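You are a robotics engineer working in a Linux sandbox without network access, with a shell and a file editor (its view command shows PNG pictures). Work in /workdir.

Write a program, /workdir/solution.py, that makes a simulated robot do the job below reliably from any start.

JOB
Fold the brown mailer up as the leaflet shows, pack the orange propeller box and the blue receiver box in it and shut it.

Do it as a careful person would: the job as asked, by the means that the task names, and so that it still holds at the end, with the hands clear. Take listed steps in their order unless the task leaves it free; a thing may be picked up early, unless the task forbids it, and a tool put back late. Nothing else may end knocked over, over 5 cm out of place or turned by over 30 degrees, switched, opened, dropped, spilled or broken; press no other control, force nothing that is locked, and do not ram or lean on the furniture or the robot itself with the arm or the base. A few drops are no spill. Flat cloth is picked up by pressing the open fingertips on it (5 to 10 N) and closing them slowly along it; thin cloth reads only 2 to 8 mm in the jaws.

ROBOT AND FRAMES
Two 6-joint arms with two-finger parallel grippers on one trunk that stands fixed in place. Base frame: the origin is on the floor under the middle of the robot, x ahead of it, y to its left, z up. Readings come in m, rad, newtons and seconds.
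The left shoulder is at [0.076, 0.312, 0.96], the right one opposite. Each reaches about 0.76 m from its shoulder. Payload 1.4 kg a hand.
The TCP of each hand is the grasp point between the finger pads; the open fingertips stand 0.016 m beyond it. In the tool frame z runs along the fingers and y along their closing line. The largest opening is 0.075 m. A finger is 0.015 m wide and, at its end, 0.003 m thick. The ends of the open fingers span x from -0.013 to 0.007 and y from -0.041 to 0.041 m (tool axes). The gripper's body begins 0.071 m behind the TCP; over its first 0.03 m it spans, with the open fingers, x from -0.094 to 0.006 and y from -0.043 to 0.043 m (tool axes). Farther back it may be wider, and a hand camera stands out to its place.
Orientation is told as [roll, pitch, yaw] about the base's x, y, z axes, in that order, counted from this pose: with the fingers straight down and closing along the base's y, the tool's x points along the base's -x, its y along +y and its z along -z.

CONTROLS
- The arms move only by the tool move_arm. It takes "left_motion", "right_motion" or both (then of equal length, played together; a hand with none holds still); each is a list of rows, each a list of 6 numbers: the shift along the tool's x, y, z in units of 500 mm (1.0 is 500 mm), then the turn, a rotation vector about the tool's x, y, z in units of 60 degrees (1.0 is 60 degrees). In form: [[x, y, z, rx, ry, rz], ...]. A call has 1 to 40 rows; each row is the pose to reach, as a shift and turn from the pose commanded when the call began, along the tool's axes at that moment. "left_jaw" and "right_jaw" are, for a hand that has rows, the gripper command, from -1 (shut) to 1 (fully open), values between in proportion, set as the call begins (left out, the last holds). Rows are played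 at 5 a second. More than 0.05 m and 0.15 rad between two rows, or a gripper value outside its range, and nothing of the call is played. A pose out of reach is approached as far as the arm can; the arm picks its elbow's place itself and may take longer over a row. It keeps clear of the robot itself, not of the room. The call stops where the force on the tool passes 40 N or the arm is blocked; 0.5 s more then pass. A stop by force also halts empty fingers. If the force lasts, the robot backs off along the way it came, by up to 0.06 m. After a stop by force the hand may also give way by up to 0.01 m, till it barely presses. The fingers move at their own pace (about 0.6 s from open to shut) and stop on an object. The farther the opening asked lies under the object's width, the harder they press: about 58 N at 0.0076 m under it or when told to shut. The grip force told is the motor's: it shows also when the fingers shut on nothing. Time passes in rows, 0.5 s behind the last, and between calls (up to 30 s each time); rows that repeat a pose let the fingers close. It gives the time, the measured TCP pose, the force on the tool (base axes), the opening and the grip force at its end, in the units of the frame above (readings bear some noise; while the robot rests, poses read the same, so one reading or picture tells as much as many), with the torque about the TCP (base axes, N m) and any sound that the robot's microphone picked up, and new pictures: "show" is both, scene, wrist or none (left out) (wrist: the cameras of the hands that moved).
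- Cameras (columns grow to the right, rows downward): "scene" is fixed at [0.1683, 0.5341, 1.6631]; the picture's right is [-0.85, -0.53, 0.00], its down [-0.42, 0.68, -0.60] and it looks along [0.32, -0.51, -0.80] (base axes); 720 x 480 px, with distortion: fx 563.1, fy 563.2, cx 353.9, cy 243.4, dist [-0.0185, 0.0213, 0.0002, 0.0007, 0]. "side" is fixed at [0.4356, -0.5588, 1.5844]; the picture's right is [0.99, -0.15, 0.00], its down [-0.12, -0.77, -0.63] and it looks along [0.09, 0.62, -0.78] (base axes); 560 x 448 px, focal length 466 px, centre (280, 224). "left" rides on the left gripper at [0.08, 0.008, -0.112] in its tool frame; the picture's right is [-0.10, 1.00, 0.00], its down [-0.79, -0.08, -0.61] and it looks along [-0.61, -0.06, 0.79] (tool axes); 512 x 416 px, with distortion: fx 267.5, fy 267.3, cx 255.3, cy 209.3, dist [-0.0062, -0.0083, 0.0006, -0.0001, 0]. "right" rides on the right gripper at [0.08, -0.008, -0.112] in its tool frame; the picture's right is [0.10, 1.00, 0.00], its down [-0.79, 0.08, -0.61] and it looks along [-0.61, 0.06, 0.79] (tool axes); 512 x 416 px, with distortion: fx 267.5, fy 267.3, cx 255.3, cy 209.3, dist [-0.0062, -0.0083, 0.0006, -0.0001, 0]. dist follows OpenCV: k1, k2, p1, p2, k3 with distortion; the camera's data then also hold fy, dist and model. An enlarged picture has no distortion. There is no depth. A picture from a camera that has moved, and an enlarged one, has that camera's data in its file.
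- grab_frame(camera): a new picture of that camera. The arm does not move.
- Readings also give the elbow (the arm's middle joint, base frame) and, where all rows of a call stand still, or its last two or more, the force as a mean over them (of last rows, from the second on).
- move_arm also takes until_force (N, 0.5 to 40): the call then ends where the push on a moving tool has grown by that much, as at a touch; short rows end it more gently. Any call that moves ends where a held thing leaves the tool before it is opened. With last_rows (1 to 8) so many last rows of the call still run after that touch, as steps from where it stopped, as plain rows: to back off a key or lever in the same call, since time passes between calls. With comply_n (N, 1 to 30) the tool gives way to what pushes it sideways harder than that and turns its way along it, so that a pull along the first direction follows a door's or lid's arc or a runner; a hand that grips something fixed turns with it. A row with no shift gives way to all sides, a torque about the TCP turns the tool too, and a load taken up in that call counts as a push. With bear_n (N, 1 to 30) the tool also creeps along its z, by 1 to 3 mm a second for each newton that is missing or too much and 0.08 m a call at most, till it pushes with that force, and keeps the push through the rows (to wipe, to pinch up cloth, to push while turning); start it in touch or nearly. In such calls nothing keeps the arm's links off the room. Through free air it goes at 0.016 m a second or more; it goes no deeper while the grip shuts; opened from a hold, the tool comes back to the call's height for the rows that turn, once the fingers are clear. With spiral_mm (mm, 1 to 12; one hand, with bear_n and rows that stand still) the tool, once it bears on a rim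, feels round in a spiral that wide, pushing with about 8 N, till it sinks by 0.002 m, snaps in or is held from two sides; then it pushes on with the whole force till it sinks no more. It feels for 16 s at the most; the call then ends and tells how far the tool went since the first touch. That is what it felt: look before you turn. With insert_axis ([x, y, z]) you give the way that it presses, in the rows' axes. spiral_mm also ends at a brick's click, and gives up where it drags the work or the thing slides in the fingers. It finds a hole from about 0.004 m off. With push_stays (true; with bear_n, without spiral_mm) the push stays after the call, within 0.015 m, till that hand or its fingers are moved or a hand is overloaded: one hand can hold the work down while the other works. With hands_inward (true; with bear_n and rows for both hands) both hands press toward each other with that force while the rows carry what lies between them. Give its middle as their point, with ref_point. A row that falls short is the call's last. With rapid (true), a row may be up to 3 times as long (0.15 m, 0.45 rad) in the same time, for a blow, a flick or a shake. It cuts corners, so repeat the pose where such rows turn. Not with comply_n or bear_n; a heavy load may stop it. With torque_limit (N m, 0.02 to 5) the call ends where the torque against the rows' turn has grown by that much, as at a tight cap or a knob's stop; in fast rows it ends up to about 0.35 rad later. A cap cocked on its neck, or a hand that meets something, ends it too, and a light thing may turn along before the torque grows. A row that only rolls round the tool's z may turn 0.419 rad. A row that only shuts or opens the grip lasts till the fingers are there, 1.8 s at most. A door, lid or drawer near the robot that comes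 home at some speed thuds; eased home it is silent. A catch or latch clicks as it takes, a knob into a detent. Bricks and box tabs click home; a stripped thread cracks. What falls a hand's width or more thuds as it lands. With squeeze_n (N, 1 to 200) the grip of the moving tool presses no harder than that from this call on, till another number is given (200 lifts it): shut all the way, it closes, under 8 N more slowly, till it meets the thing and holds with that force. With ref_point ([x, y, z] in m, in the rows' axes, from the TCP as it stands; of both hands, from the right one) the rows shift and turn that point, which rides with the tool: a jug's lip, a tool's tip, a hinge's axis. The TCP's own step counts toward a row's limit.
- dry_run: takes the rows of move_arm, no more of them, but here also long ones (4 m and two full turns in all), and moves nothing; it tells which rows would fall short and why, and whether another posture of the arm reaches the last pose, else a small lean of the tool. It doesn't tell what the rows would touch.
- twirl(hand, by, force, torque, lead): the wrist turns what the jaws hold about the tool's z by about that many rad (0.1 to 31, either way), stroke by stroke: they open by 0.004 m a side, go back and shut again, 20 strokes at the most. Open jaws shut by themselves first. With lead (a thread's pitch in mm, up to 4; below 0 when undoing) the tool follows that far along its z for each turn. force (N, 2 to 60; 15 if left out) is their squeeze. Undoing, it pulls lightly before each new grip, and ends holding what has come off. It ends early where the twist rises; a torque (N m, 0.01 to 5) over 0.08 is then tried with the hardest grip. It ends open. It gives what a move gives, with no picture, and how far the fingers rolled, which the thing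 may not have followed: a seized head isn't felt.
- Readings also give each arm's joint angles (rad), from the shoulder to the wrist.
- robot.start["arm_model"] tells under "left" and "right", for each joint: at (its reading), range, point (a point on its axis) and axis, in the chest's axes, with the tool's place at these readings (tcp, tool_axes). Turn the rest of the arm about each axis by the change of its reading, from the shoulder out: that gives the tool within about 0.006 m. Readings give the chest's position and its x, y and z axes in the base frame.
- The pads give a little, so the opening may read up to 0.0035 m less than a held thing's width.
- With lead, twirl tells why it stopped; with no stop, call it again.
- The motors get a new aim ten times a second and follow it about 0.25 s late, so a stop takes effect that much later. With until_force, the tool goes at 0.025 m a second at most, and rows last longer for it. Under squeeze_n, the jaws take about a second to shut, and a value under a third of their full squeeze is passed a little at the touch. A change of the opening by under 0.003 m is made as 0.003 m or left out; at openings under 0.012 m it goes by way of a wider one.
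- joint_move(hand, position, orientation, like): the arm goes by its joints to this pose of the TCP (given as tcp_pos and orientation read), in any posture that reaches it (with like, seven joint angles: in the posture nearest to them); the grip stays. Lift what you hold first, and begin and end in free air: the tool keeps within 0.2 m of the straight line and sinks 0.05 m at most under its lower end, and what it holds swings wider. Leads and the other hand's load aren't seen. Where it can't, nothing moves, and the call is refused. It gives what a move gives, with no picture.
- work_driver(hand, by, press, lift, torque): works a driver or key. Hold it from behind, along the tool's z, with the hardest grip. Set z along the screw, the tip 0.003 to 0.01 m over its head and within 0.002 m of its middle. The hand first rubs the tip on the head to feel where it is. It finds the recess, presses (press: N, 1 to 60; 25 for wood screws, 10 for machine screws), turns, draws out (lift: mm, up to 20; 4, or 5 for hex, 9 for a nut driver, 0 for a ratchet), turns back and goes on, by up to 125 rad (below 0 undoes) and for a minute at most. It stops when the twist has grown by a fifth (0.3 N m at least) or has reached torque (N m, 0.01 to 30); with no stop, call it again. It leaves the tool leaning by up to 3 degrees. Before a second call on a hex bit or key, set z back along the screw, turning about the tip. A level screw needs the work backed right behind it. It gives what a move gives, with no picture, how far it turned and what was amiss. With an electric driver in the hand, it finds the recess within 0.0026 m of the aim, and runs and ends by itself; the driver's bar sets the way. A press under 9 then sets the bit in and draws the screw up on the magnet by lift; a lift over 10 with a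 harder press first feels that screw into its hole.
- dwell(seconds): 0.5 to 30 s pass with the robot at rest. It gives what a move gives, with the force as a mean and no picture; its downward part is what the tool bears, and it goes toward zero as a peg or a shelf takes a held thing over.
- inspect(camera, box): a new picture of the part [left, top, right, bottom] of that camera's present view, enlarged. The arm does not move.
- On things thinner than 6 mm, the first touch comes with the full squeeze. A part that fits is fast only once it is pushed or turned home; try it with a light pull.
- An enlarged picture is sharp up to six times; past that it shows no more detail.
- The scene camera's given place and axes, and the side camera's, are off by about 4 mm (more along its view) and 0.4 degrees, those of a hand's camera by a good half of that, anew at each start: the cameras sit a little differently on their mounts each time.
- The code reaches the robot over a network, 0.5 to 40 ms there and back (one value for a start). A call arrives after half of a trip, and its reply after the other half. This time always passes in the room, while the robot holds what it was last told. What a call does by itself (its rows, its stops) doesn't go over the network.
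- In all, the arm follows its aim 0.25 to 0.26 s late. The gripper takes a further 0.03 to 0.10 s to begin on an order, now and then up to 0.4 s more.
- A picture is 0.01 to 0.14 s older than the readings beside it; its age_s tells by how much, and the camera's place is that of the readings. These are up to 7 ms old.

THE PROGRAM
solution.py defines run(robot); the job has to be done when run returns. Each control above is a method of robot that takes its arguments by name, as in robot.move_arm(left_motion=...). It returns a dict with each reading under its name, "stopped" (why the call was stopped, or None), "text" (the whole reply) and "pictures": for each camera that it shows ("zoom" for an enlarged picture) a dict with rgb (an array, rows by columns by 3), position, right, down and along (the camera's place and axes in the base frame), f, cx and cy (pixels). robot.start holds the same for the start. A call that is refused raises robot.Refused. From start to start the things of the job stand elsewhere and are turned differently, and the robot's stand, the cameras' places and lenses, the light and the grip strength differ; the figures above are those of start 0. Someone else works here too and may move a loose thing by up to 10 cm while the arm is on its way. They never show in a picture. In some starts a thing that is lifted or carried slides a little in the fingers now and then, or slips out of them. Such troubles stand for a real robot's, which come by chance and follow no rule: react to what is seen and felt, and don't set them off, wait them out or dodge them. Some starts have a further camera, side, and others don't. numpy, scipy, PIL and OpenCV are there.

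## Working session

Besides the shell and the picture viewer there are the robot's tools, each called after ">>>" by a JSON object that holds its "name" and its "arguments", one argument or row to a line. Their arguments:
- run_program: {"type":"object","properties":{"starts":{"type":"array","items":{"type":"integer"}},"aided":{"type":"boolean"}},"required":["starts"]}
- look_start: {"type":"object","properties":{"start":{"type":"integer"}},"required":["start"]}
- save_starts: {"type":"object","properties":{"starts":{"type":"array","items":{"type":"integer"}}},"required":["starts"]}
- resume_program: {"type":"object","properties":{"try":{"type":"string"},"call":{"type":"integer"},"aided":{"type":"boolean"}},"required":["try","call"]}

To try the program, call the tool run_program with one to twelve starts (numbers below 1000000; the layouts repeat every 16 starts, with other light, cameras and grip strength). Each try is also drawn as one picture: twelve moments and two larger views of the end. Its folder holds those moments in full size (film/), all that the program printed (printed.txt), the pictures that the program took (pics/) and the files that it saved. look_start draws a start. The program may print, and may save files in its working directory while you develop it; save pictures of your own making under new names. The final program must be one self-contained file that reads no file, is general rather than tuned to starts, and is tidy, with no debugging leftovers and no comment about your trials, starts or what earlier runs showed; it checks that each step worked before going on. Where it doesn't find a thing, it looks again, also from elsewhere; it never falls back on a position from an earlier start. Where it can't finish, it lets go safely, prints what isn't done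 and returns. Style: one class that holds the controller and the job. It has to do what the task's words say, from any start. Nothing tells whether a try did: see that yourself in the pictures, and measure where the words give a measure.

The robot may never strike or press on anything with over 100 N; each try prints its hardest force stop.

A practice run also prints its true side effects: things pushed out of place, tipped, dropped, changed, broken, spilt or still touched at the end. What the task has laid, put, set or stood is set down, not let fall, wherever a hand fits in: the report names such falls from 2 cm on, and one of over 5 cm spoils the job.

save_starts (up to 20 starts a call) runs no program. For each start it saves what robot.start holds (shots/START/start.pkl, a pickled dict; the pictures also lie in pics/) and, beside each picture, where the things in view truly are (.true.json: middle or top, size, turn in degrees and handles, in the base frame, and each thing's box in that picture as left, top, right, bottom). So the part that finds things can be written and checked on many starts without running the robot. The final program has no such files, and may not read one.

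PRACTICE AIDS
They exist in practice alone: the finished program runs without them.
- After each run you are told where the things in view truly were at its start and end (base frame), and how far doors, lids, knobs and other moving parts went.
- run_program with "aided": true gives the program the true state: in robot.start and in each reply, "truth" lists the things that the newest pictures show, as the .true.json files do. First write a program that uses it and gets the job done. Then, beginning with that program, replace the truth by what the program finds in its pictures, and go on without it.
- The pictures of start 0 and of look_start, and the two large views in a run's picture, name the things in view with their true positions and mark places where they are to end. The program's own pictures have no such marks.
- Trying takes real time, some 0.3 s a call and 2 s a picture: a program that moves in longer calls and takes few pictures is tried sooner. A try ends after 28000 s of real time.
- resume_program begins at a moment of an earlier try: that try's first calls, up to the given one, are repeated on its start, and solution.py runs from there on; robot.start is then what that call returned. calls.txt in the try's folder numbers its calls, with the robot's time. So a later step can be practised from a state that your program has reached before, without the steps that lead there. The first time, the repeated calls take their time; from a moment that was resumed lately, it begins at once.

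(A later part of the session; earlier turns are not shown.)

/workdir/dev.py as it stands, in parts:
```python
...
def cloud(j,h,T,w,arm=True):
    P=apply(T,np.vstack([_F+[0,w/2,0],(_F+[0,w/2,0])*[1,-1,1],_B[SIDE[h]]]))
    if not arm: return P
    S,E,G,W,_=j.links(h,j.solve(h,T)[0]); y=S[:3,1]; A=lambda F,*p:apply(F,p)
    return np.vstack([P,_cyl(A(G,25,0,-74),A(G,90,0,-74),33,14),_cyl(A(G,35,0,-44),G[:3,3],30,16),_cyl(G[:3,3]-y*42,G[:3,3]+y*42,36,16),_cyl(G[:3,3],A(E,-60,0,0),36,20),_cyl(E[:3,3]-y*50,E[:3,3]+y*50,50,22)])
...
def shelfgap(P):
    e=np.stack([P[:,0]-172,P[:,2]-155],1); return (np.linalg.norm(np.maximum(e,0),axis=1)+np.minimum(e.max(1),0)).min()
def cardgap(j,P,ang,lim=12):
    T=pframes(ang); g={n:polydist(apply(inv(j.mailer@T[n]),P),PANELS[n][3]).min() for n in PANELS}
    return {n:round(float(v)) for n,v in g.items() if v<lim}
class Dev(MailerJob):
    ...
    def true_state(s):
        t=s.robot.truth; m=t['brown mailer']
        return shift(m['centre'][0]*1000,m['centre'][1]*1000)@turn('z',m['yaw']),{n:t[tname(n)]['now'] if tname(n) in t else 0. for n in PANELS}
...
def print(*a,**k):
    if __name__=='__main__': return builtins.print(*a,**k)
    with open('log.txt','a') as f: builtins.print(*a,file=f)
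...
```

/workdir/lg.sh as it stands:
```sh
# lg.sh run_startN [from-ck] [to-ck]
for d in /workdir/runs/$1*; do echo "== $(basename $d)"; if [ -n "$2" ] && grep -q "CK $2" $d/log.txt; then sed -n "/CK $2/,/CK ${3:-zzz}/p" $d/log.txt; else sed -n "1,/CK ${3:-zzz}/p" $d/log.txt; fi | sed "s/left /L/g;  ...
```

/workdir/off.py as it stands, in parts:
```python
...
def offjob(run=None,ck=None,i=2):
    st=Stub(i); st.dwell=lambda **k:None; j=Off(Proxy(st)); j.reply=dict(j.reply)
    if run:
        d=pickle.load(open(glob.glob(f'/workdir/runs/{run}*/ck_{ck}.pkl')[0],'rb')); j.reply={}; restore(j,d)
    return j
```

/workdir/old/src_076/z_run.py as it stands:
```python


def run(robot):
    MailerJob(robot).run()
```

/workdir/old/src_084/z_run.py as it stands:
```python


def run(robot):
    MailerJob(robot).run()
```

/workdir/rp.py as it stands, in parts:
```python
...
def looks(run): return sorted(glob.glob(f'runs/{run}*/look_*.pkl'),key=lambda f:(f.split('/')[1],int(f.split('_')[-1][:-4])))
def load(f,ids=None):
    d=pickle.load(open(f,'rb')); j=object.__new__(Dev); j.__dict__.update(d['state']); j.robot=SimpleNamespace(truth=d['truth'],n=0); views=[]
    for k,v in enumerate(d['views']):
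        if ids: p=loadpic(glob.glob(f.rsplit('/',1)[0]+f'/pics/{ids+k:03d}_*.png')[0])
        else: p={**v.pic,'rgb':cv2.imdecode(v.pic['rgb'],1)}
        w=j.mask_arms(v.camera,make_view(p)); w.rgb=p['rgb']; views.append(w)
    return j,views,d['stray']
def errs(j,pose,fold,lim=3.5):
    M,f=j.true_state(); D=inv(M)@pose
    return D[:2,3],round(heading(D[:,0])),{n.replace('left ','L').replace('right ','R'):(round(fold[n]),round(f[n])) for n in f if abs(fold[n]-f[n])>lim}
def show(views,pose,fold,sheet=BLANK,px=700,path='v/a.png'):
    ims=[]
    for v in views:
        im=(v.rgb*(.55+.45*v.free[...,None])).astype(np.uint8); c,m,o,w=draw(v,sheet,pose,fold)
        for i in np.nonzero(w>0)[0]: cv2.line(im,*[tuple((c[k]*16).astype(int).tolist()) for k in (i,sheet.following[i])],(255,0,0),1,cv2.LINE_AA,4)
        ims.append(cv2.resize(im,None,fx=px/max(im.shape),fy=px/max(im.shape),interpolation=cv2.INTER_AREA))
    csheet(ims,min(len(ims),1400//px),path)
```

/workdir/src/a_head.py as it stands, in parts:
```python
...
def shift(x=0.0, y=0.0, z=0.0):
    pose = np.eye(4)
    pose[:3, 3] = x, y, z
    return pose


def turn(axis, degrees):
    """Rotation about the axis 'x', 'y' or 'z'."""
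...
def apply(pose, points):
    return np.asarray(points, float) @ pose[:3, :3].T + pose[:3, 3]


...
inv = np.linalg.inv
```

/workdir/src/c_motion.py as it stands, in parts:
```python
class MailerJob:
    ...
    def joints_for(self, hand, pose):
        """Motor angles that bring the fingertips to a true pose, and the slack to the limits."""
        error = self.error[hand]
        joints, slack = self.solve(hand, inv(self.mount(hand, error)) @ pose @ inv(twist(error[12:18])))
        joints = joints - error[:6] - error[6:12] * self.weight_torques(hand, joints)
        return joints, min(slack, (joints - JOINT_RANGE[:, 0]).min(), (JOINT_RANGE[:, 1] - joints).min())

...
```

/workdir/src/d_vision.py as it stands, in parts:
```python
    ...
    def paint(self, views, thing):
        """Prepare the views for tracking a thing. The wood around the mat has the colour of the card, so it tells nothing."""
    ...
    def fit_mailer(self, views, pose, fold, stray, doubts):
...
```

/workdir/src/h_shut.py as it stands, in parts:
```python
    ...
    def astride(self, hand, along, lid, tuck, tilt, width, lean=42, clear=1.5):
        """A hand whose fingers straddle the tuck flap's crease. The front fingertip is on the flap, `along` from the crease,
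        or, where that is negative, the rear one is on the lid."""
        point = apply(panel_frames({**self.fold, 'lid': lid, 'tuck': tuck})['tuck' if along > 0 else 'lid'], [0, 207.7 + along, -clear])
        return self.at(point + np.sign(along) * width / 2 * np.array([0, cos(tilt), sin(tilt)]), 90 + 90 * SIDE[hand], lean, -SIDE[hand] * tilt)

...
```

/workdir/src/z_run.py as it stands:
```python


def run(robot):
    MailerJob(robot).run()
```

```bash
cd /workdir; for s in 5 7 8 9; do sh lg.sh 084_start$s fold_tuck; done
```

```text
== 084_start5
CK fold_tuck 693 t 1214.0
704 look eii 0.49 [0.7 3.7] 0 
708 88 r 0,15,156 e 0,-1,1 F 0,0,1 w 60 | 15,85 | -1,-4,0,0
710 bow r 0,22,136 e 0,-3,4 F 0,-1,1 w 60 | 25,78 | -1,-4,0,0
712 look ei 0.51 [-0.5  3.9] 0 
712 along 14
718 look eii 0.52 [0.1 3.3] 0 
722 88 r 1,15,156 e 1,0,2 F -1,0,1 w 60 | 16,83 | 0,-3,0,0
724 bow r 0,24,134 e 0,-1,2 F 1,-1,0 w 60 | 32,58 | 0,-2,0,0
726 look ei 0.50 [-1.   3.2] 0 
726 along 1
732 look eii 0.55 [-0.8  3.2] 1 
736 88 r 0,14,155 e 0,-2,1 F 2,-1,2 w 60 | 16,84 | 1,-3,-1,0
738 bow r 0,24,135 e 0,-1,3 F 0,0,1 w 60 | 32,60 | 0,-1,-1,0
740 look ei 0.48 [-0.8  3.8] 0 
740 along 4
746 look eii 0.52 [-0.1  4. ] 1 
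UNFINISHED the tuck flap is not in
{front: 90, back: 90, lid: 7, tuck: 55, Lfront ear: 89, Lback ear: 89, Louter: 90, Ltop: 87, Linner: 92, Lwing: 88, Rfront ear: 89, Rback ear: 89, Rou
== 084_start7
CK fold_tuck 628 t 1051.3
640 look eici 0.47 [ 2.8 -1.9] 0 
644 88 r 0,14,155 e 0,-1,1 F 0,0,2 w 60 | 16,87 | -3,2,0,0
646 bow r -1,20,136 e -1,-5,4 F 0,-2,0 w 60 | 16,90 | -3,3,0,0
649 look eci 0.46 [ 2.3 -2.3] 0 
649 along 32
654 wedged r 0,24,136 e -1,-6,4 F -1,-3,2 w 36 | 14,110 | -3,3,0,0
657 look eci 0.44 [ 3.  -1.5] 0 
660 swung r -1,-10,108 e -2,-3,0 F 1,-1,1 w 31 | 47,118 | -3,8,0,0
663 look eci 0.45 [ 2.8 -1.8] 0 {tuck: -7}
665 swung r 0,-28,78 e -2,-2,1 F -1,0,2 w 31 | 69,115 | -3,6,0,0
668 look eci 0.51 [ 2.6 -1.7] 0 
670 73 r 0,-34,79 e 0,3,2 F -1,0,0 w 37 | 68,104 | -3,4,0,0
672 78 r -2,-41,78 e -2,5,4 F 0,0,0 w 47 | 72,103 | -3,3,0,0
674 84 r -3,-48,73 e -3,4,3 F 1,-1,1 w 55 | 80,98 | -3,3,0,0
676 88 r -3,-49,69 e -3,4,3 F 0,0,2 w 55 | 84,95 | -3,3,0,0
678 laid r -1,-53,107 e -1,0,1 F 0,0,-1 w 55 | 84,95 | -3,3,0,0
683 look eici 0.45 [ 3.2 -2.1] 0 {tuck: -8}
697 pressed r -1,-31,57 e -1,-1,6 F 0,0,12 w 0 | 91,88 | -3,2,0,0
701 off r 1,-29,90 e 1,1,-1 F -1,-1,0 w 0 | 91,88 | -3,2,0,0
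707 look eici 0.48 [ 3. -2.] 0 
CK shut 707 t 1160.2
{front: 89, back: 91, lid: 91, tuck: 88, Lfront ear: 89, Lback ear: 89, Louter: 90, Ltop: 90, Linner: 90, Lwing: 89, Rfront ear: 89, Rback ear: 89, Ro
== 084_start8
CK fold_tuck 646 t 1131.8
656 look ei 0.50 [-1.6 -5.8] 1 
660 88 r -1,13,155 e -1,-2,1 F 1,-1,1 w 60 | 15,85 | 2,6,-1,0
662 bow r -1,20,135 e -1,-4,3 F -1,-2,1 w 60 | 16,90 | 2,6,-1,0
663 look e 0.54 [-1.7 -7.3] 1 
663 along 28
668 wedged r -1,27,137 e -1,-5,4 F 0,-2,1 w 33 | 13,110 | 2,7,-1,0
669 look e 0.54 [-1.7 -7. ] 1 
671 swung r -1,-8,109 e -1,-2,0 F 0,1,1 w 33 | 46,108 | 2,15,-1,0
672 look e 0.56 [-0.8 -6.9] 1 
675 swung r -3,-30,80 e -2,-1,3 F 0,0,3 w 27 | 69,113 | 1,9,0,0
676 look e 0.60 [-1.2 -7.6] 0 
678 73 r -1,-33,82 e -1,3,4 F 1,0,-1 w 33 | 68,104 | 1,9,0,0
680 78 r -1,-40,78 e -1,5,3 F 1,-2,1 w 43 | 72,102 | 1,9,0,0
682 84 r -1,-47,73 e -1,4,3 F 0,-1,1 w 51 | 79,99 | 1,9,0,0
684 88 r -3,-49,71 e -3,3,4 F 2,-1,5 w 51 | 82,97 | 1,9,0,0
686 laid r 0,-53,107 e 0,-1,0 F 0,-1,-2 w 51 | 82,97 | 1,9,0,0
689 look ei 0.48 [-1.2 -7.1] 0 {lid: 11, tuck: -12}
693 pressed r 1,-31,69 e 1,-1,6 F 0,1,14 w 0 | 82,97 | 1,7,0,0
696 off r 0,-32,103 e 0,-2,-1 F 0,0,-2 w 0 | 82,97 | 1,7,0,0
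699 look ei 0.54 [-1.1 -5.8] 0 
703 pressed r 0,-30,69 e 0,0,6 F 0,0,13 w 0 | 82,96 | 1,6,0,0
706 off r 2,-31,104 e 2,-1,0 F 0,1,-1 w 0 | 82,97 | 1,6,0,0
709 look ei 0.43 [-0.6 -6.2] 0 {lid: 11, tuck: -11}
CK shut 709 t 1258.2
{front: 90, back: 91, lid: 82, tuck: 97, Lfront ear: 89, Lback ear: 90, Louter: 90, Ltop: 86, Linner: 93, Lwing: 89, Rfront ear: 89, Rback ear: 89, Ro
== 084_start9
CK fold_tuck 738 t 1246.4
753 88 r 0,13,153 e 0,-2,-2 F 1,-1,1 w 60 | 19,86 | -1,1,1,0
755 bow r 0,22,133 e 0,-3,0 F 0,-2,1 w 60 | 33,61 | -2,7,-2,0
757 along 6
767 88 r 0,13,153 e 0,-2,-1 F 0,-1,3 w 60 | 19,85 | -1,1,0,0
769 bow r -1,22,131 e -1,-3,-1 F -1,1,1 w 60 | 34,64 | -2,11,-2,0
771 moved -1,10,-2 [shut, wedge_tuck, sight_lid]
771 along 9
781 88 r 0,14,154 e 0,-1,0 F 0,-1,2 w 60 | 18,84 | -1,2,0,0
783 bow r 0,24,132 e 0,-1,0 F 1,-1,0 w 60 | 35,55 | -1,2,0,0
785 along -2
UNFINISHED the tuck flap is not in
{front: 90, back: 90, lid: 7, tuck: 54, Lfront ear: 89, Lback ear: 90, Louter: 90, Ltop: 88, Linner: 92, Lwing: 88, Rfront ear: 89, Rback ear: 90, Rou
```

```bash
cd /workdir; for s in 8 5 7 9; do sh lg.sh 084_start$s roll_sides fold_tuck | grep -v "look e"; done
```

```text
== 084_start8
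CK roll_sides 507 t 867.4
510 moved -28,-11,-6 [<lambda>, packed, watch]
512 packed orange 0,0
517 box orange 0.61 0.53 [-5.2  3.6] 0
520 box orange 0.77 0.37 [-5.9  2.2] 0
524 gripped orange l -259,-132,5 e 1,0,1 F 1,1,1 w 37 box -3,5,-3 tilt 0
526 over orange l 3,5,80 e 3,-1,3 F -2,-3,0 w 37 box 1,3,-3 tilt 0
528 down orange l 1,6,8 e 1,0,3 F 2,1,3 w 37 box 0,4,-4 tilt 0
533 pushed l 0,12,9 e 0,1,1 F -3,-2,1 w 0
537 packed orange 131,97
540 packed blue 0,0
545 box blue 0.59 0.57 [-3.3 -0. ] 2
548 box blue 0.67 0.32 [-5.4 -2.3] 0
552 gripped blue r 355,-47,5 e -1,-1,1 F -1,-1,0 w 64 box -2,4,-4 tilt 0
554 over blue r -1,-21,78 e -1,-1,0 F 1,0,-1 w 64 box -7,0,-4 tilt 1
557 down blue r -1,-8,5 e -1,0,0 F 1,-1,-1 w 64 box -5,0,-4 tilt 1
562 packed blue 41,73
CK pack 562 t 954.7
586 borne l -16,51,187 e 2,10,12 F -3,1,6 w 1 | -3,35 | 3,21,0,0
589 moved 3,16,0 [work_through, fold_wings, hold_lid]
589 look ici 0.40 [-0.7 -5. ] 0 
594 wing off | 86,-3,35 | 2,6,0,0
612 borne r 18,51,184 e 0,10,9 F 1,-1,5 w 1 | -5,37 | 0,18,1,0
613 moved -2,11,1 [work_through, fold_wings, hold_lid]
618 wing off | 86,-5,37 | 1,7,0,0
CK fold_wings 623 t 1086.2
636 borne r 17,51,185 e -1,10,11 F 0,1,4 w 1 | -9,41 | 0,11,0,0
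639 bent r 18,59,160 e 0,0,5 F 0,0,2 w 1 | -15,94 | 0,9,0,5
CK fold_tuck 646 t 1131.8
== 084_start5
CK roll_sides 520 t 923.6
525 moved -13,-5,-4 [<lambda>, packed, watch]
525 packed orange 0,0,0,2
530 box orange 0.51 0.41 [2.2 0.4] 0
533 box orange 0.78 0.35 [ 1.7 -0.4] 0
537 gripped orange l -287,-7,4 e 1,0,0 F 0,1,0 w 36 box 0,-3,-5 tilt 0
539 over orange l 1,5,79 e 1,-1,2 F -1,-2,-1 w 36 box 1,-4,-4 tilt 0
541 down orange l 3,6,6 e 3,0,1 F -1,0,1 w 36 box 2,-4,-5 tilt 0
546 pushed l 3,9,9 e 3,-2,1 F -1,-1,0 w 0
552 packed orange 123,125,3,78
557 packed blue 0,0,0,0
562 box blue 0.55 0.54 [ 4.7 -1.9] -1
572 packed blue 0,0,0,0
577 box blue 0.56 0.48 [ 6.6 -2.5] 0
580 box blue 0.67 0.39 [ 3.6 -0.8] 0
584 gripped blue r 268,100,4 e 0,0,0 F 0,1,0 w 64 box 1,-3,-6 tilt 0
586 over blue r -1,-21,76 e -1,-1,-1 F 1,-1,1 w 64 box 2,-2,-7 tilt 0
589 down blue r -1,-9,6 e -1,-1,0 F 2,-2,0 w 64 box 4,0,-7 tilt 0
596 packed blue 54,69,45,99
CK pack 596 t 1037.7
621 borne l -15,52,187 e 3,11,13 F -1,-1,6 w 1 | -4,37 | -1,11,-1,0
624 moved -1,15,-1 [work_through, fold_wings, hold_lid]
624 look ici 0.48 [0.1 3.9] 0 
629 wing off | 85,-4,37 | 1,-3,1,0
650 borne r 18,53,186 e 0,12,11 F 1,0,6 w 1 | -7,39 | -2,6,-1,0
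658 wing off | 88,-7,40 | -1,-3,-1,0
CK fold_wings 665 t 1171.4
679 borne r 17,52,185 e -1,11,12 F 3,0,5 w 1 | -8,40 | -1,2,0,0
684 bent r 18,61,160 e 0,2,5 F 1,-1,2 w 1 | -14,95 | -2,-2,0,7
CK fold_tuck 693 t 1214.0
== 084_start7
CK roll_sides 466 t 788.0
471 moved -26,-4,-2 [<lambda>, packed, watch]
475 packed orange 0,0,0,0
480 box orange 0.53 0.40 [-1.7 -2.9] 0
483 box orange 0.82 0.31 [-1.9 -4.1] -1
487 gripped orange l -249,-55,4 e 0,0,0 F 0,0,0 w 37 box -3,3,-4 tilt 0
489 over orange l 0,8,76 e 0,2,-1 F -2,-2,0 w 37 box 1,2,-5 tilt 1
491 down orange l -1,6,6 e -1,0,1 F 0,0,1 w 37 box 1,2,-5 tilt 0
496 pushed l -1,12,9 e -1,1,1 F -1,-2,1 w 0
502 packed orange 131,123,77,108
507 packed blue 0,0,0,0
512 box blue 0.45 0.50 [-0.9 -4. ] 1
515 box blue 0.63 0.38 [-1.8 -4. ] 2
519 gripped blue r 340,-22,5 e 0,0,1 F -1,0,1 w 64 box 0,7,-4 tilt 0
521 over blue r -1,-18,78 e -1,2,1 F 1,-1,0 w 64 box -1,4,-3 tilt 0
524 down blue r -1,-9,7 e -1,-1,2 F 0,-1,0 w 64 box 0,6,-4 tilt 0
531 packed blue 42,64,97,91
CK pack 531 t 877.6
556 borne l -17,53,186 e 1,12,12 F -1,0,5 w 1 | -7,39 | 0,14,0,0
559 moved 3,12,0 [work_through, fold_wings, hold_lid]
559 look ici 0.45 [ 3.  -1.4] 0 
564 wing off | 89,-7,40 | -2,1,1,0
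585 borne r 16,52,185 e -2,11,12 F 2,0,5 w 1 | -9,41 | -4,9,0,0
593 wing off | 89,-9,41 | -3,2,0,0
CK fold_wings 600 t 1008.5
614 borne r 17,51,184 e -1,10,11 F 0,0,5 w 1 | -10,42 | -4,5,0,0
619 bent r 17,59,159 e -1,0,3 F 1,-1,2 w 1 | -12,94 | -4,3,0,9
CK fold_tuck 628 t 1051.3
== 084_start9
CK roll_sides 581 t 963.4
585 moved -31,-12,-6 [<lambda>, packed, watch]
588 packed orange 0,0,5
598 box orange 0.49 0.37 [-0.6 -0.9] 1
601 box orange 0.79 0.31 [-2.4  0.9] 0
605 gripped orange l -239,-70,3 e -1,0,-1 F 0,1,0 w 37 box -4,-1,-5 tilt 0
607 over orange l -1,6,78 e -1,0,0 F -2,-1,0 w 37 box -3,2,-5 tilt 0
609 down orange l 0,6,5 e 0,0,1 F 1,0,2 w 37 box -2,3,-5 tilt 0
614 pushed l -1,12,7 e -1,1,-1 F -2,-3,0 w 0
619 packed orange 131,109,18
623 packed blue 0,0,0
628 box blue 0.31 0.37 [-1.8 -0.1] 0
631 box blue 0.67 0.40 [-4.2 -2. ] 0
635 gripped blue r 313,27,3 e 1,0,-1 F 1,0,3 w 64 box 1,4,-6 tilt 0
637 over blue r -1,-20,77 e -1,0,-1 F 1,-1,-1 w 64 box -1,0,-5 tilt 0
640 down blue r 0,-10,5 e 0,-2,-1 F 0,-2,1 w 64 box -1,1,-6 tilt 0
646 packed blue 41,80,17
CK pack 646 t 1063.5
671 borne l -16,52,186 e 2,11,12 F -1,-1,6 w 1 | -6,38 | 1,12,0,0
674 moved 1,10,0 [work_through, fold_wings, hold_lid]
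679 wing off | 86,-6,38 | 0,2,1,0
700 borne r 17,52,185 e -1,11,11 F 2,0,6 w 1 | -7,40 | -1,8,0,0
707 wing off | 88,-8,40 | -2,1,0,0
CK fold_wings 713 t 1201.7
726 borne r 17,52,184 e -1,11,10 F 1,1,6 w 1 | -9,41 | -1,5,1,0
730 bent r 17,60,159 e -1,1,4 F 1,0,2 w 1 | -11,93 | -1,2,1,8
CK fold_tuck 738 t 1246.4
```

```bash
cd /workdir; cat > t.py <<'E'
exec(open('rp.py').read())
for run,n0 in (('084_start8',533),('084_start5',546),('084_start7',496)):
    print(run)
    for f in looks(run):
        n=int(f.split('_')[-1][:-4])
        if n<n0: continue
        t=pickle.load(open(f,'rb'))['truth']; m=t['brown mailer']; M=shift(m['centre'][0]*1000,m['centre'][1]*1000)@turn('z',m['yaw'])
        print(n,m['centre'][:2],m['yaw'],[apply(inv(M),np.array(t[k]['centre'])*1000-[0,0,740])[:2].round().tolist() for k in ('orange propeller box','blue receiver box')],t['brown mailer lid']['now'],t['brown mailer tuck flap']['now'])
E
python t.py
```

```text
084_start8
537 [0.422, -0.076] -97.0 [[2.0, 32.0], [352.0, -43.0]] -21.3 8.9
540 [0.422, -0.076] -97.0 [[2.0, 32.0], [352.0, -43.0]] -21.3 8.9
562 [0.423, -0.077] -96.0 [[2.0, 31.0], [-3.0, -10.0]] -21.3 8.9
572 [0.406, -0.074] -93.0 [[2.0, 30.0], [-2.0, -12.0]] -21.2 8.9
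589 [0.421, -0.077] -93.0 [[2.0, 25.0], [-5.0, -19.0]] -2.6 34.7
599 [0.422, -0.078] -93.0 [[1.0, 24.0], [-5.0, -20.0]] -12.3 17.5
613 [0.435, -0.078] -92.0 [[1.0, 20.0], [-6.0, -25.0]] -4.7 36.8
623 [0.435, -0.077] -93.0 [[2.0, 20.0], [-5.0, -24.0]] -12.0 19.3
637 [0.441, -0.078] -92.0 [[1.0, 18.0], [-7.0, -24.0]] -8.7 40.7
646 [0.443, -0.075] -91.0 [[2.0, 18.0], [-7.0, -24.0]] -20.2 53.9
656 [0.407, -0.075] -93.0 [[1.0, 18.0], [-7.0, -24.0]] -20.1 53.9
663 [0.407, -0.075] -93.0 [[1.0, 18.0], [-7.0, -24.0]] 16.5 90.1
669 [0.407, -0.075] -93.0 [[1.0, 19.0], [-7.0, -24.0]] 12.6 110.0
672 [0.415, -0.076] -93.0 [[2.0, 19.0], [-7.0, -24.0]] 46.0 107.8
676 [0.417, -0.076] -92.0 [[1.0, 19.0], [-7.0, -25.0]] 68.6 113.4
689 [0.418, -0.076] -92.0 [[1.0, 18.0], [-7.0, -25.0]] 81.6 97.0
699 [0.418, -0.076] -92.0 [[1.0, 18.0], [-7.0, -25.0]] 81.9 96.7
709 [0.418, -0.076] -92.0 [[1.0, 18.0], [-7.0, -25.0]] 82.0 96.6
084_start5
552 [0.416, 0.013] -93.0 [[-1.0, 30.0], [223.0, 190.0]] -20.3 7.0
557 [0.416, 0.013] -93.0 [[-1.0, 30.0], [223.0, 190.0]] -20.3 7.0
572 [0.416, 0.013] -93.0 [[-1.0, 30.0], [265.0, 101.0]] -20.3 7.0
596 [0.416, 0.013] -93.0 [[-1.0, 30.0], [-1.0, -12.0]] -20.3 7.0
607 [0.395, -0.029] -93.0 [[-1.0, 30.0], [-2.0, -12.0]] -20.2 7.0
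624 [0.409, -0.029] -94.0 [[-1.0, 28.0], [-2.0, -16.0]] -4.2 37.0
636 [0.41, -0.03] -93.0 [[-0.0, 28.0], [-3.0, -16.0]] -11.7 19.7
653 [0.419, -0.028] -94.0 [[-1.0, 26.0], [-2.0, -19.0]] -6.9 39.0
665 [0.419, -0.027] -94.0 [[-1.0, 26.0], [-1.0, -18.0]] -11.5 21.0
682 [0.424, -0.026] -94.0 [[0.0, 25.0], [-1.0, -20.0]] -8.0 39.8
693 [0.425, -0.023] -94.0 [[0.0, 25.0], [-1.0, -20.0]] -21.4 54.4
704 [0.394, -0.03] -93.0 [[-0.0, 25.0], [-1.0, -20.0]] -21.1 54.4
712 [0.394, -0.03] -93.0 [[-0.0, 25.0], [-1.0, -20.0]] 24.6 77.6
718 [0.395, -0.03] -93.0 [[-0.0, 24.0], [-1.0, -21.0]] 6.6 54.6
726 [0.396, -0.03] -93.0 [[-0.0, 24.0], [-2.0, -21.0]] 32.4 57.6
732 [0.396, -0.03] -94.0 [[-1.0, 24.0], [-2.0, -21.0]] 6.6 54.6
740 [0.398, -0.029] -94.0 [[-1.0, 25.0], [-2.0, -20.0]] 31.5 59.6
746 [0.398, -0.029] -95.0 [[-0.0, 25.0], [-0.0, -20.0]] 6.6 54.6
084_start7
502 [0.434, 0.014] -91.0 [[2.0, 28.0], [338.0, -23.0]] -20.2 9.2
507 [0.434, 0.014] -91.0 [[2.0, 28.0], [338.0, -23.0]] -20.2 9.2
531 [0.434, 0.014] -91.0 [[1.0, 30.0], [-4.0, -12.0]] -20.2 9.2
543 [0.403, -0.026] -93.0 [[1.0, 30.0], [-3.0, -12.0]] -20.2 9.6
559 [0.415, -0.029] -93.0 [[0.0, 31.0], [-3.0, -11.0]] -6.9 39.8
571 [0.415, -0.03] -92.0 [[-0.0, 31.0], [-4.0, -11.0]] -11.3 21.3
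588 [0.422, -0.029] -92.0 [[1.0, 28.0], [-3.0, -14.0]] -8.8 41.1
600 [0.422, -0.029] -92.0 [[0.0, 28.0], [-4.0, -14.0]] -11.1 22.2
617 [0.426, -0.028] -92.0 [[0.0, 26.0], [-3.0, -17.0]] -10.2 42.5
628 [0.428, -0.025] -91.0 [[1.0, 26.0], [-4.0, -16.0]] -20.9 54.1
640 [0.407, -0.029] -93.0 [[-0.0, 25.0], [-3.0, -17.0]] -20.6 54.0
649 [0.408, -0.029] -93.0 [[-0.0, 25.0], [-4.0, -18.0]] 16.4 90.5
657 [0.409, -0.028] -93.0 [[-0.0, 25.0], [-3.0, -17.0]] 14.1 110.0
663 [0.415, -0.028] -93.0 [[1.0, 26.0], [-3.0, -17.0]] 46.8 118.4
668 [0.419, -0.028] -93.0 [[-0.0, 26.0], [-4.0, -17.0]] 69.3 115.3
683 [0.42, -0.028] -93.0 [[-0.0, 25.0], [-4.0, -18.0]] 83.9 95.3
707 [0.42, -0.028] -93.0 [[-0.0, 25.0], [-4.0, -17.0]] 91.3 88.2
```

```bash
cd /workdir; for r in 078 079 080 081; do echo == $r; sed -n '/def wedge_tuck/,/self.look(OTHER/p' runs/${r}_start4/solution.py | cut -c1-190 | tail -n +3; grep -v "look e" runs/${r}_start4/log.txt | head -14 | cut -c1-100; done
```

```text
== 078
        bent no farther than it must be to pass the front wall, for only its spring keeps the lid shut."""
        P=['lid','tuck']; Z=((0,20,90),130)
        lid, tuck = self.fold['lid'], self.fold['tuck']
        start = self.astride(hand, 46, lid, tuck, 10, 60, 14)
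        self.travel({hand: shift(z=20) @ start}, {hand: 60})
        self.move(hand, start, *[self.astride(hand, 45 - 9 * k, lid + k * (4 - lid), tuck + k * (100 - tuck), 10 - 32 * k, 60)
                                 for k in np.linspace(0, 1, 12)], pace=6, rest=2)
        self.say('bow',hand[0],P,Z)
        self.expect('lid', 10, 12)
        self.expect('tuck', 97, 12)
        self.look(OTHER[hand])
663 bow r 0,34,141 e 0,-2,3 F 0,-3,0 w 60 | 26,59 | 5,2,0,0
front [  0.  208.5  -5.4] 25.992333145550923 60.75628709328452
offset [2.4 0.1 1. ]
668 k 0.25 r 0,37,146 e 0,0,2 F -1,-3,-1 w 46 | 24,56 | 5,3,0,0
670 k 0.50 r -1,38,151 e -1,0,2 F 0,-2,-1 w 32 | 20,56 | 5,3,0,0
672 k 0.75 r 0,38,156 e 0,0,2 F 0,-3,-1 w 18 | 16,56 | 5,3,0,0
WARN 673 ['right'] {'gap': 999.0, 'shelf': 163.34, 'slack': 0.0}
674 k 1.00 r -2,43,160 e -2,3,2 F 0,4,1 w 3 | 11,56 | 4,3,0,0
9.870965299542018 59.32062665761552
rear -0.19286408900978813
679 20 r 0,21,154 e 0,-1,1 F 1,2,2 w 3 | 22,56 | 5,2,0,0
681 32 r 0,1,146 e 0,-2,1 F -1,1,1 w 3 | 34,56 | 5,3,0,0
683 44 r 0,-16,133 e 0,-2,1 F 0,0,2 w 3 | 46,56 | 4,3,0,0
685 56 r 0,-29,116 e -1,-2,-1 F 0,1,1 w 3 | 59,56 | 4,6,1,0
== 079
        bent no farther than it must be to pass the front wall, for only its spring keeps the lid shut."""
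        P=['lid','tuck']; Z=((0,20,90),130)
        lid, tuck = self.fold['lid'], self.fold['tuck']
        start = self.astride(hand, 46, lid, tuck, 10, 60, 14)
        self.travel({hand: shift(z=20) @ start}, {hand: 60})
        self.move(hand, start, *[self.astride(hand, 44, angle, tuck + 2, 10, 60) for angle in np.linspace(lid, 18, 9)], pace=8, rest=0)
        self.say('lid',hand[0],P,Z)
        self.move(hand, *[self.astride(hand, 44 - 4 * k, 18 - 10 * k ** 2, tuck + k * (100 - tuck), 10 - 32 * k, 60)
                          for k in np.linspace(0, 1, 9)], pace=6, rest=2)
        self.say('bow',hand[0],P,Z)
        self.expect('lid', 10, 12)
        self.expect('tuck', 97, 12)
        self.look(OTHER[hand])
663 lid r 0,7,169 e 0,0,0 F -1,2,1 w 60 | 20,60 | 5,2,0,0
665 bow r 0,25,137 e 0,-1,2 F 0,-3,0 w 60 | 31,59 | 5,2,0,0
front [ -0.6 209.2  -5.2] 31.29654230944217 60.96186415459827
offset [1.1 0.1 1.2]
670 k 0.25 r -1,29,144 e -1,0,2 F 0,-2,0 w 46 | 27,56 | 5,3,0,0
672 k 0.50 r -1,31,151 e -1,-1,3 F 1,-4,-1 w 33 | 22,56 | 5,6,1,0
674 k 0.75 r -2,33,156 e -1,-2,3 F 1,-4,-1 w 19 | 18,57 | 5,6,1,0
WARN 675 ['right'] {'gap': 999.0, 'shelf': 166.4, 'slack': 0.02}
676 k 1.00 r -2,38,161 e -2,0,3 F 0,-3,1 w 5 | 13,57 | 5,6,1,0
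11.561426114987096 59.393847713514056
rear -0.5545123733745072
681 20 r -1,18,156 e -1,-3,3 F 0,3,1 w 5 | 22,57 | 5,2,0,0
683 32 r -1,-2,146 e -2,-4,2 F 0,1,2 w 5 | 34,57 | 5,2,0,0
685 44 r -1,-20,133 e -1,-5,1 F 0,-1,2 w 5 | 46,57 | 5,2,0,0
== 080
        bent no farther than it must be to pass the front wall, for only its spring keeps the lid shut."""
        P=['lid','tuck']; Z=((0,20,90),130)
        lid, tuck = self.fold['lid'], self.fold['tuck']
        print('from',lid,tuck)
        prop = self.beside(OTHER[hand], [66, -9, 114], 35, 50)
        self.travel({OTHER[hand]: prop @ shift(z=-60)}, {OTHER[hand]: 0})
        self.move(OTHER[hand], prop, pace=12, rest=0)
        start = self.astride(hand, 43, lid, tuck, 0, 60, 14)
        self.travel({hand: shift(z=25) @ start}, {hand: 60})
        self.move(hand, start, *[self.astride(hand, 43, angle, tuck + 2, 0, 60) for angle in np.linspace(lid, 6, 7)], pace=8, rest=0)
        self.say('lid','lr',P,Z)
        for ks in np.split(np.linspace(0, 1, 12),3):
            self.move(hand, *[self.astride(hand, 43 - 2 * k, 6, tuck + k * (102 - tuck), -22 * k, 60) for k in ks], pace=7, rest=1)
            self.say('bow','lr',P+['left wing'],Z)
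        self.move(OTHER[hand], prop @ shift(z=-60), rest=0)
        self.stand_by(OTHER[hand], out=130, height=60)
        self.say('bow',hand[0],P,Z)
        self.expect('lid', 10, 12)
        self.expect('tuck', 97, 12)
        self.look(OTHER[hand])
from -11.171065810064903 23.13106096877741
WARN 634 ['right'] {'gap': 999.0, 'shelf': 116.39, 'slack': -0.03}
WARN 635 ['right'] {'gap': 999.0, 'shelf': 168.31, 'slack': 0.02}
636 lid l -66,-10,114 e 0,-1,0 F -1,-1,1 w 0 r 1,51,195 e 1,1,0 F -1,4,1 w 60 | 2,23 | 2,-16,-12,0
638 bow l -66,-10,114 e 0,-1,0 F 0,-1,0 w 0 r 1,41,184 e 1,2,2 F 1,-2,0 w 60 | 7,28,89 | 2,-13,-16,0
640 bow l -66,-10,113 e 0,-1,-1 F 0,-1,1 w 0 r 0,29,161 e 0,0,2 F -1,0,1 w 60 | 18,23,88 | 2,-13,-21
642 bow l -66,-10,113 e 0,-1,-1 F -1,0,1 w 0 r 0,27,136 e 0,-2,2 F 0,-1,0 w 60 | 26,22,88 | 2,-13,-2
645 bow r 0,28,136 e 0,-1,2 F 1,0,1 w 60 | 26,22 | 2,-13,-21,0
front [ -2.1 202.9  -3.1] 25.10368557590146 25.84567319349187
offset [ 58.1  -8.3 -21.2]
650 k 0.25 r -12,55,134 e 1,0,0 F -1,0,0 w 45 | 16,22 | 3,3,0,0
652 k 0.50 r -11,70,134 e 1,1,1 F 1,-3,0 w 29 | 6,22 | 3,3,0,0
654 k 0.75 r -11,84,133 e 1,1,1 F 0,2,0 w 14 | 6,22 | 3,3,0,0
656 k 1.00 r -12,98,132 e 1,0,2 F 0,-2,0 w 0 | 6,22 | 3,3,0,0
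== 081
        bent no farther than it must be to pass the front wall, for only its spring keeps the lid shut."""
        P=['lid','tuck']; Z=((0,20,90),130)
        lid, tuck = self.fold['lid'], self.fold['tuck']
        print('from',lid,tuck)
        prop = self.beside(OTHER[hand], [66, -9, 114], 35, 50)
        self.travel({OTHER[hand]: prop @ shift(z=-60)}, {OTHER[hand]: 0})
        self.move(OTHER[hand], prop, pace=12, rest=0)
        start = self.astride(hand, 43, lid, tuck, 0, 60, 14)
        self.travel({hand: shift(z=25) @ start}, {hand: 60})
        self.move(hand, start, *[self.astride(hand, 43, angle, tuck + 2, 0, 60) for angle in np.linspace(lid, 6, 7)], pace=8, rest=0)
        self.say('lid','lr',P,Z)
        for ks in np.split(np.linspace(0, 1, 12),3):
            self.move(hand, *[self.astride(hand, 43 - 2 * k, 6, tuck + k * (102 - tuck), -22 * k, 60) for k in ks], pace=7, rest=1)
            self.say('bow','lr',P+['left wing'],Z)
        self.move(OTHER[hand], prop @ shift(z=-60), rest=0)
        self.stand_by(OTHER[hand], out=130, height=60)
        self.say('bow',hand[0],P,Z)
        self.expect('lid', 10, 12)
        self.expect('tuck', 97, 12)
        self.look(OTHER[hand])
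664 25 15 from -22 56 r 1,20,180 e 1,0,0 F -1,1,1 w 60 | 13,60 | 5,2,0,0
666    82 r 1,16,164 e 1,-1,2 F 0,0,1 w 60 | 14,80 | 5,2,0,0
671 25 15 from -2 56 r 1,20,180 e 1,0,0 F 0,2,1 w 60 | 12,61 | 5,2,0,0
673    82 r 1,15,163 e 1,-2,2 F 0,0,2 w 60 | 14,80 | 5,2,0,0
678 42 10 from -1 56 r 2,21,178 e 2,1,0 F 0,1,1 w 60 | 14,59 | 5,2,0,0
680    82 r 1,16,161 e 1,-1,2 F 0,0,2 w 60 | 22,68 | 5,2,0,0
WARN 683 ['right'] {'gap': 999.0, 'shelf': 122.3, 'slack': -0.21}
25 -10 the right arm cannot reach
686 42 -15 from 5 56 r 2,20,163 e 2,0,-1 F 0,2,0 w 60 | 13,61 | 5,2,0,0
688    82 r 2,14,147 e 2,-3,1 F 0,1,1 w 60 | 16,79 | 5,2,0,0
693 10 10 from 5 56 r 2,20,177 e 2,-1,0 F -1,2,0 w 60 | 13,59 | 5,2,0,0
695    82 r 2,16,160 e 2,-1,1 F 0,-1,1 w 60 | 14,80 | 5,2,0,0
WARN 698 ['right'] {'gap': 999.0, 'shelf': 116.39, 'slack': -0.35}
10 -5 the right arm cannot reach
```

```bash
cd /workdir; cat > t.py <<'E'
from off import *
j=offjob('084_start5','fold_tuck')
for x,y,yaw in ((400,-30,-93),(400,-75,-93),(380,-30,-93),(380,-75,-93),(380,-75,-103),(360,-60,-93),(380,-110,-93)):
    j.mailer=shift(x,y)@turn('z',yaw); print(x,y,yaw)
    for lean in (15,22,30):
        out=[]
        for al,lid,tuck,tilt,w,cl,up in ((38,-21,55,15,60,14,20),(37,13,57,15,60,1.5,0),(37,13,88,12,60,1.5,0),(37,20,104,0,60,1.5,0),(37,20,116,-5,40,1.5,0),(37,20,116,-12,40,1.5,0),(37,69,114,44,40,1.5,0)):
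            p=shift(z=up)@j.astride('right',al,lid,tuck,tilt,w,lean,cl); out.append('%.2f'%j.joints_for('right',p)[1])
        print('  ',lean,out,'shelf',round(shelfgap(cloud(j,'right',p,40))),cardgap(j,cloud(j,'right',p,40),{**j.fold,'lid':69,'tuck':114},6))
E
python t.py
```

```text
(no output)
```

```bash
cd /workdir; cat log.txt; rm log.txt
```

```text
076_start1 orange left lean 15 cam 180 turn -104 [-270.5   42.1] 37 {'floor': 4, 'back': 5, 'lid': 4, 'tuck': 10} 0.5s
076_start1 blue right lean 21 cam -90 turn -75 [336.1 -72.9] 35 {'floor': 3, 'front': 4} 0.5s
076_start2 orange left lean 28 cam 180 turn -56 [-279.5  133.2] 26 {'floor': 3, 'back': 3, 'lid': 2, 'tuck': 0} 0.3s
076_start2 blue right lean 21 cam -90 turn 88 [285.6 -43.4] 31 {'floor': 3, 'front': 4} 0.5s
076_start3 orange left lean 15 cam 180 turn -29 [-273.9   67. ] 20 {'floor': 4, 'back': 5, 'lid': 4, 'tuck': 3} 0.3s
076_start3 blue right lean 21 cam -90 turn 60 [ 325.6 -102.1] 27 {'floor': 3, 'front': 4} 0.4s
076_start4 orange left lean 15 cam 180 turn 6 [-276.7   65.2] 25 {'floor': 4, 'back': 5, 'lid': 4, 'tuck': 2} 0.4s
076_start4 blue right lean 21 cam -90 turn 88 [292.5 -43.7] 32 {'floor': 3, 'front': 4} 0.5s
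400 -30 -93
   15 ['0.24', '0.68', '0.69', '0.50', '0.42', '0.24', '0.76'] shelf 56 {'front': 3, 'lid': 1, 'tuck': 1}
   22 ['0.47', '0.80', '0.82', '0.63', '0.55', '0.38', '0.64'] shelf 55 {'front': 2, 'lid': 1, 'tuck': 0}
   30 ['0.62', '0.94', '0.96', '0.78', '0.70', '0.54', '0.54'] shelf 54 {'front': 0, 'lid': 1, 'tuck': 0}
400 -75 -93
   15 ['0.40', '0.72', '0.73', '0.54', '0.46', '0.29', '0.59'] shelf 56 {'front': 3, 'lid': 1, 'tuck': 1}
   22 ['0.52', '0.82', '0.84', '0.65', '0.57', '0.40', '0.49'] shelf 55 {'front': 2, 'lid': 1, 'tuck': 0}
   30 ['0.64', '0.94', '0.95', '0.77', '0.69', '0.52', '0.39'] shelf 54 {'front': 0, 'lid': 1, 'tuck': 0}
380 -30 -93
   15 ['0.39', '0.70', '0.72', '0.55', '0.47', '0.31', '0.72'] shelf 42 {'front': 3, 'lid': 1, 'tuck': 1}
   22 ['0.53', '0.83', '0.85', '0.68', '0.61', '0.45', '0.60'] shelf 41 {'front': 2, 'lid': 1, 'tuck': 0}
   30 ['0.67', '0.97', '0.99', '0.83', '0.75', '0.60', '0.49'] shelf 40 {'front': 0, 'lid': 1, 'tuck': 0}
380 -75 -93
   15 ['0.46', '0.74', '0.76', '0.58', '0.51', '0.35', '0.54'] shelf 42 {'front': 3, 'lid': 1, 'tuck': 1}
   22 ['0.56', '0.84', '0.86', '0.69', '0.62', '0.46', '0.44'] shelf 41 {'front': 2, 'lid': 1, 'tuck': 0}
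   30 ['0.68', '0.96', '0.98', '0.81', '0.73', '0.58', '0.34'] shelf 40 {'front': 0, 'lid': 1, 'tuck': 0}
380 -75 -103
   15 ['0.48', '0.74', '0.76', '0.63', '0.57', '0.43', '0.68'] shelf 44 {'front': 3, 'lid': 1, 'tuck': 1}
   22 ['0.61', '0.87', '0.89', '0.76', '0.70', '0.57', '0.55'] shelf 40 {'front': 2, 'lid': 1, 'tuck': 0}
   30 ['0.76', '1.01', '1.04', '0.91', '0.85', '0.72', '0.42'] shelf 36 {'front': 0, 'lid': 1, 'tuck': 0}
360 -60 -93
   15 ['0.48', '0.75', '0.77', '0.61', '0.54', '0.40', '0.56'] shelf 27 {'front': 3, 'lid': 1, 'tuck': 1}
   22 ['0.60', '0.86', '0.88', '0.73', '0.66', '0.51', '0.45'] shelf 27 {'front': 2, 'lid': 1, 'tuck': 0}
   30 ['0.72', '0.98', '1.01', '0.85', '0.79', '0.64', '0.34'] shelf 26 {'front': 0, 'lid': 1, 'tuck': 0}
380 -110 -93
   15 ['0.49', '0.76', '0.77', '0.60', '0.52', '0.37', '0.42'] shelf 42 {'front': 3, 'lid': 1, 'tuck': 1}
   22 ['0.57', '0.84', '0.86', '0.68', '0.61', '0.45', '0.33'] shelf 41 {'front': 2, 'lid': 1, 'tuck': 0}
   30 ['0.67', '0.94', '0.96', '0.78', '0.70', '0.55', '0.24'] shelf 40 {'front': 0, 'lid': 1, 'tuck': 0}
```

```bash
cd /workdir; cat > t.py <<'E'
exec(open('rp.py').read())
j,views,stray=load('runs/084_start0/look_345.pkl'); j.paint(views,'mailer'); print(j.doubt, {k:(round(j.fold[k]),round(j.otherwise[k])) for k in j.doubt})
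M,f=j.true_state()
for fold in (j.fold,j.otherwise,f):
    fit=j.fit_mailer(views,j.mailer,fold,8,j.doubt); print('%.3f %.1f'%(fit.found,fit.score),errs(j,fit.pose,fit.fold))
    if fold is j.otherwise: show(views,fit.pose,fit.fold)
E
python t.py
```

```text
{'front': 8, 'left front ear': 35, 'right front ear': 4.0, 'tuck': 4.0, 'back': 4.0, 'lid': 4.0, 'left back ear': 4.0, 'right back ear': 4.0, 'left wing': 4.0, 'right wing': 4.0, 'left inner': 4.0, 'right inner': 4.0} {'front': (77, 82), 'left front ear': (86, -4), 'right front ear': (-7, -7), 'tuck': (8, 8), 'back': (71, 71), 'lid': (-19, -19), 'left back ear': (81, 81), 'right back ear': (-9, -9), 'left wing': (1, 1), 'right wing': (2, 2), 'left inner': (10, 10), 'right inner': (8, 8)}
0.590 1317.8 (array([-0.2,  2.4]), 0, {})
0.566 1321.8 (array([-0.1,  2.4]), 0, {'front': (62, 78), 'Lfront ear': (0, 87)})
0.585 1318.8 (array([-0.2,  2.4]), 0, {})
```

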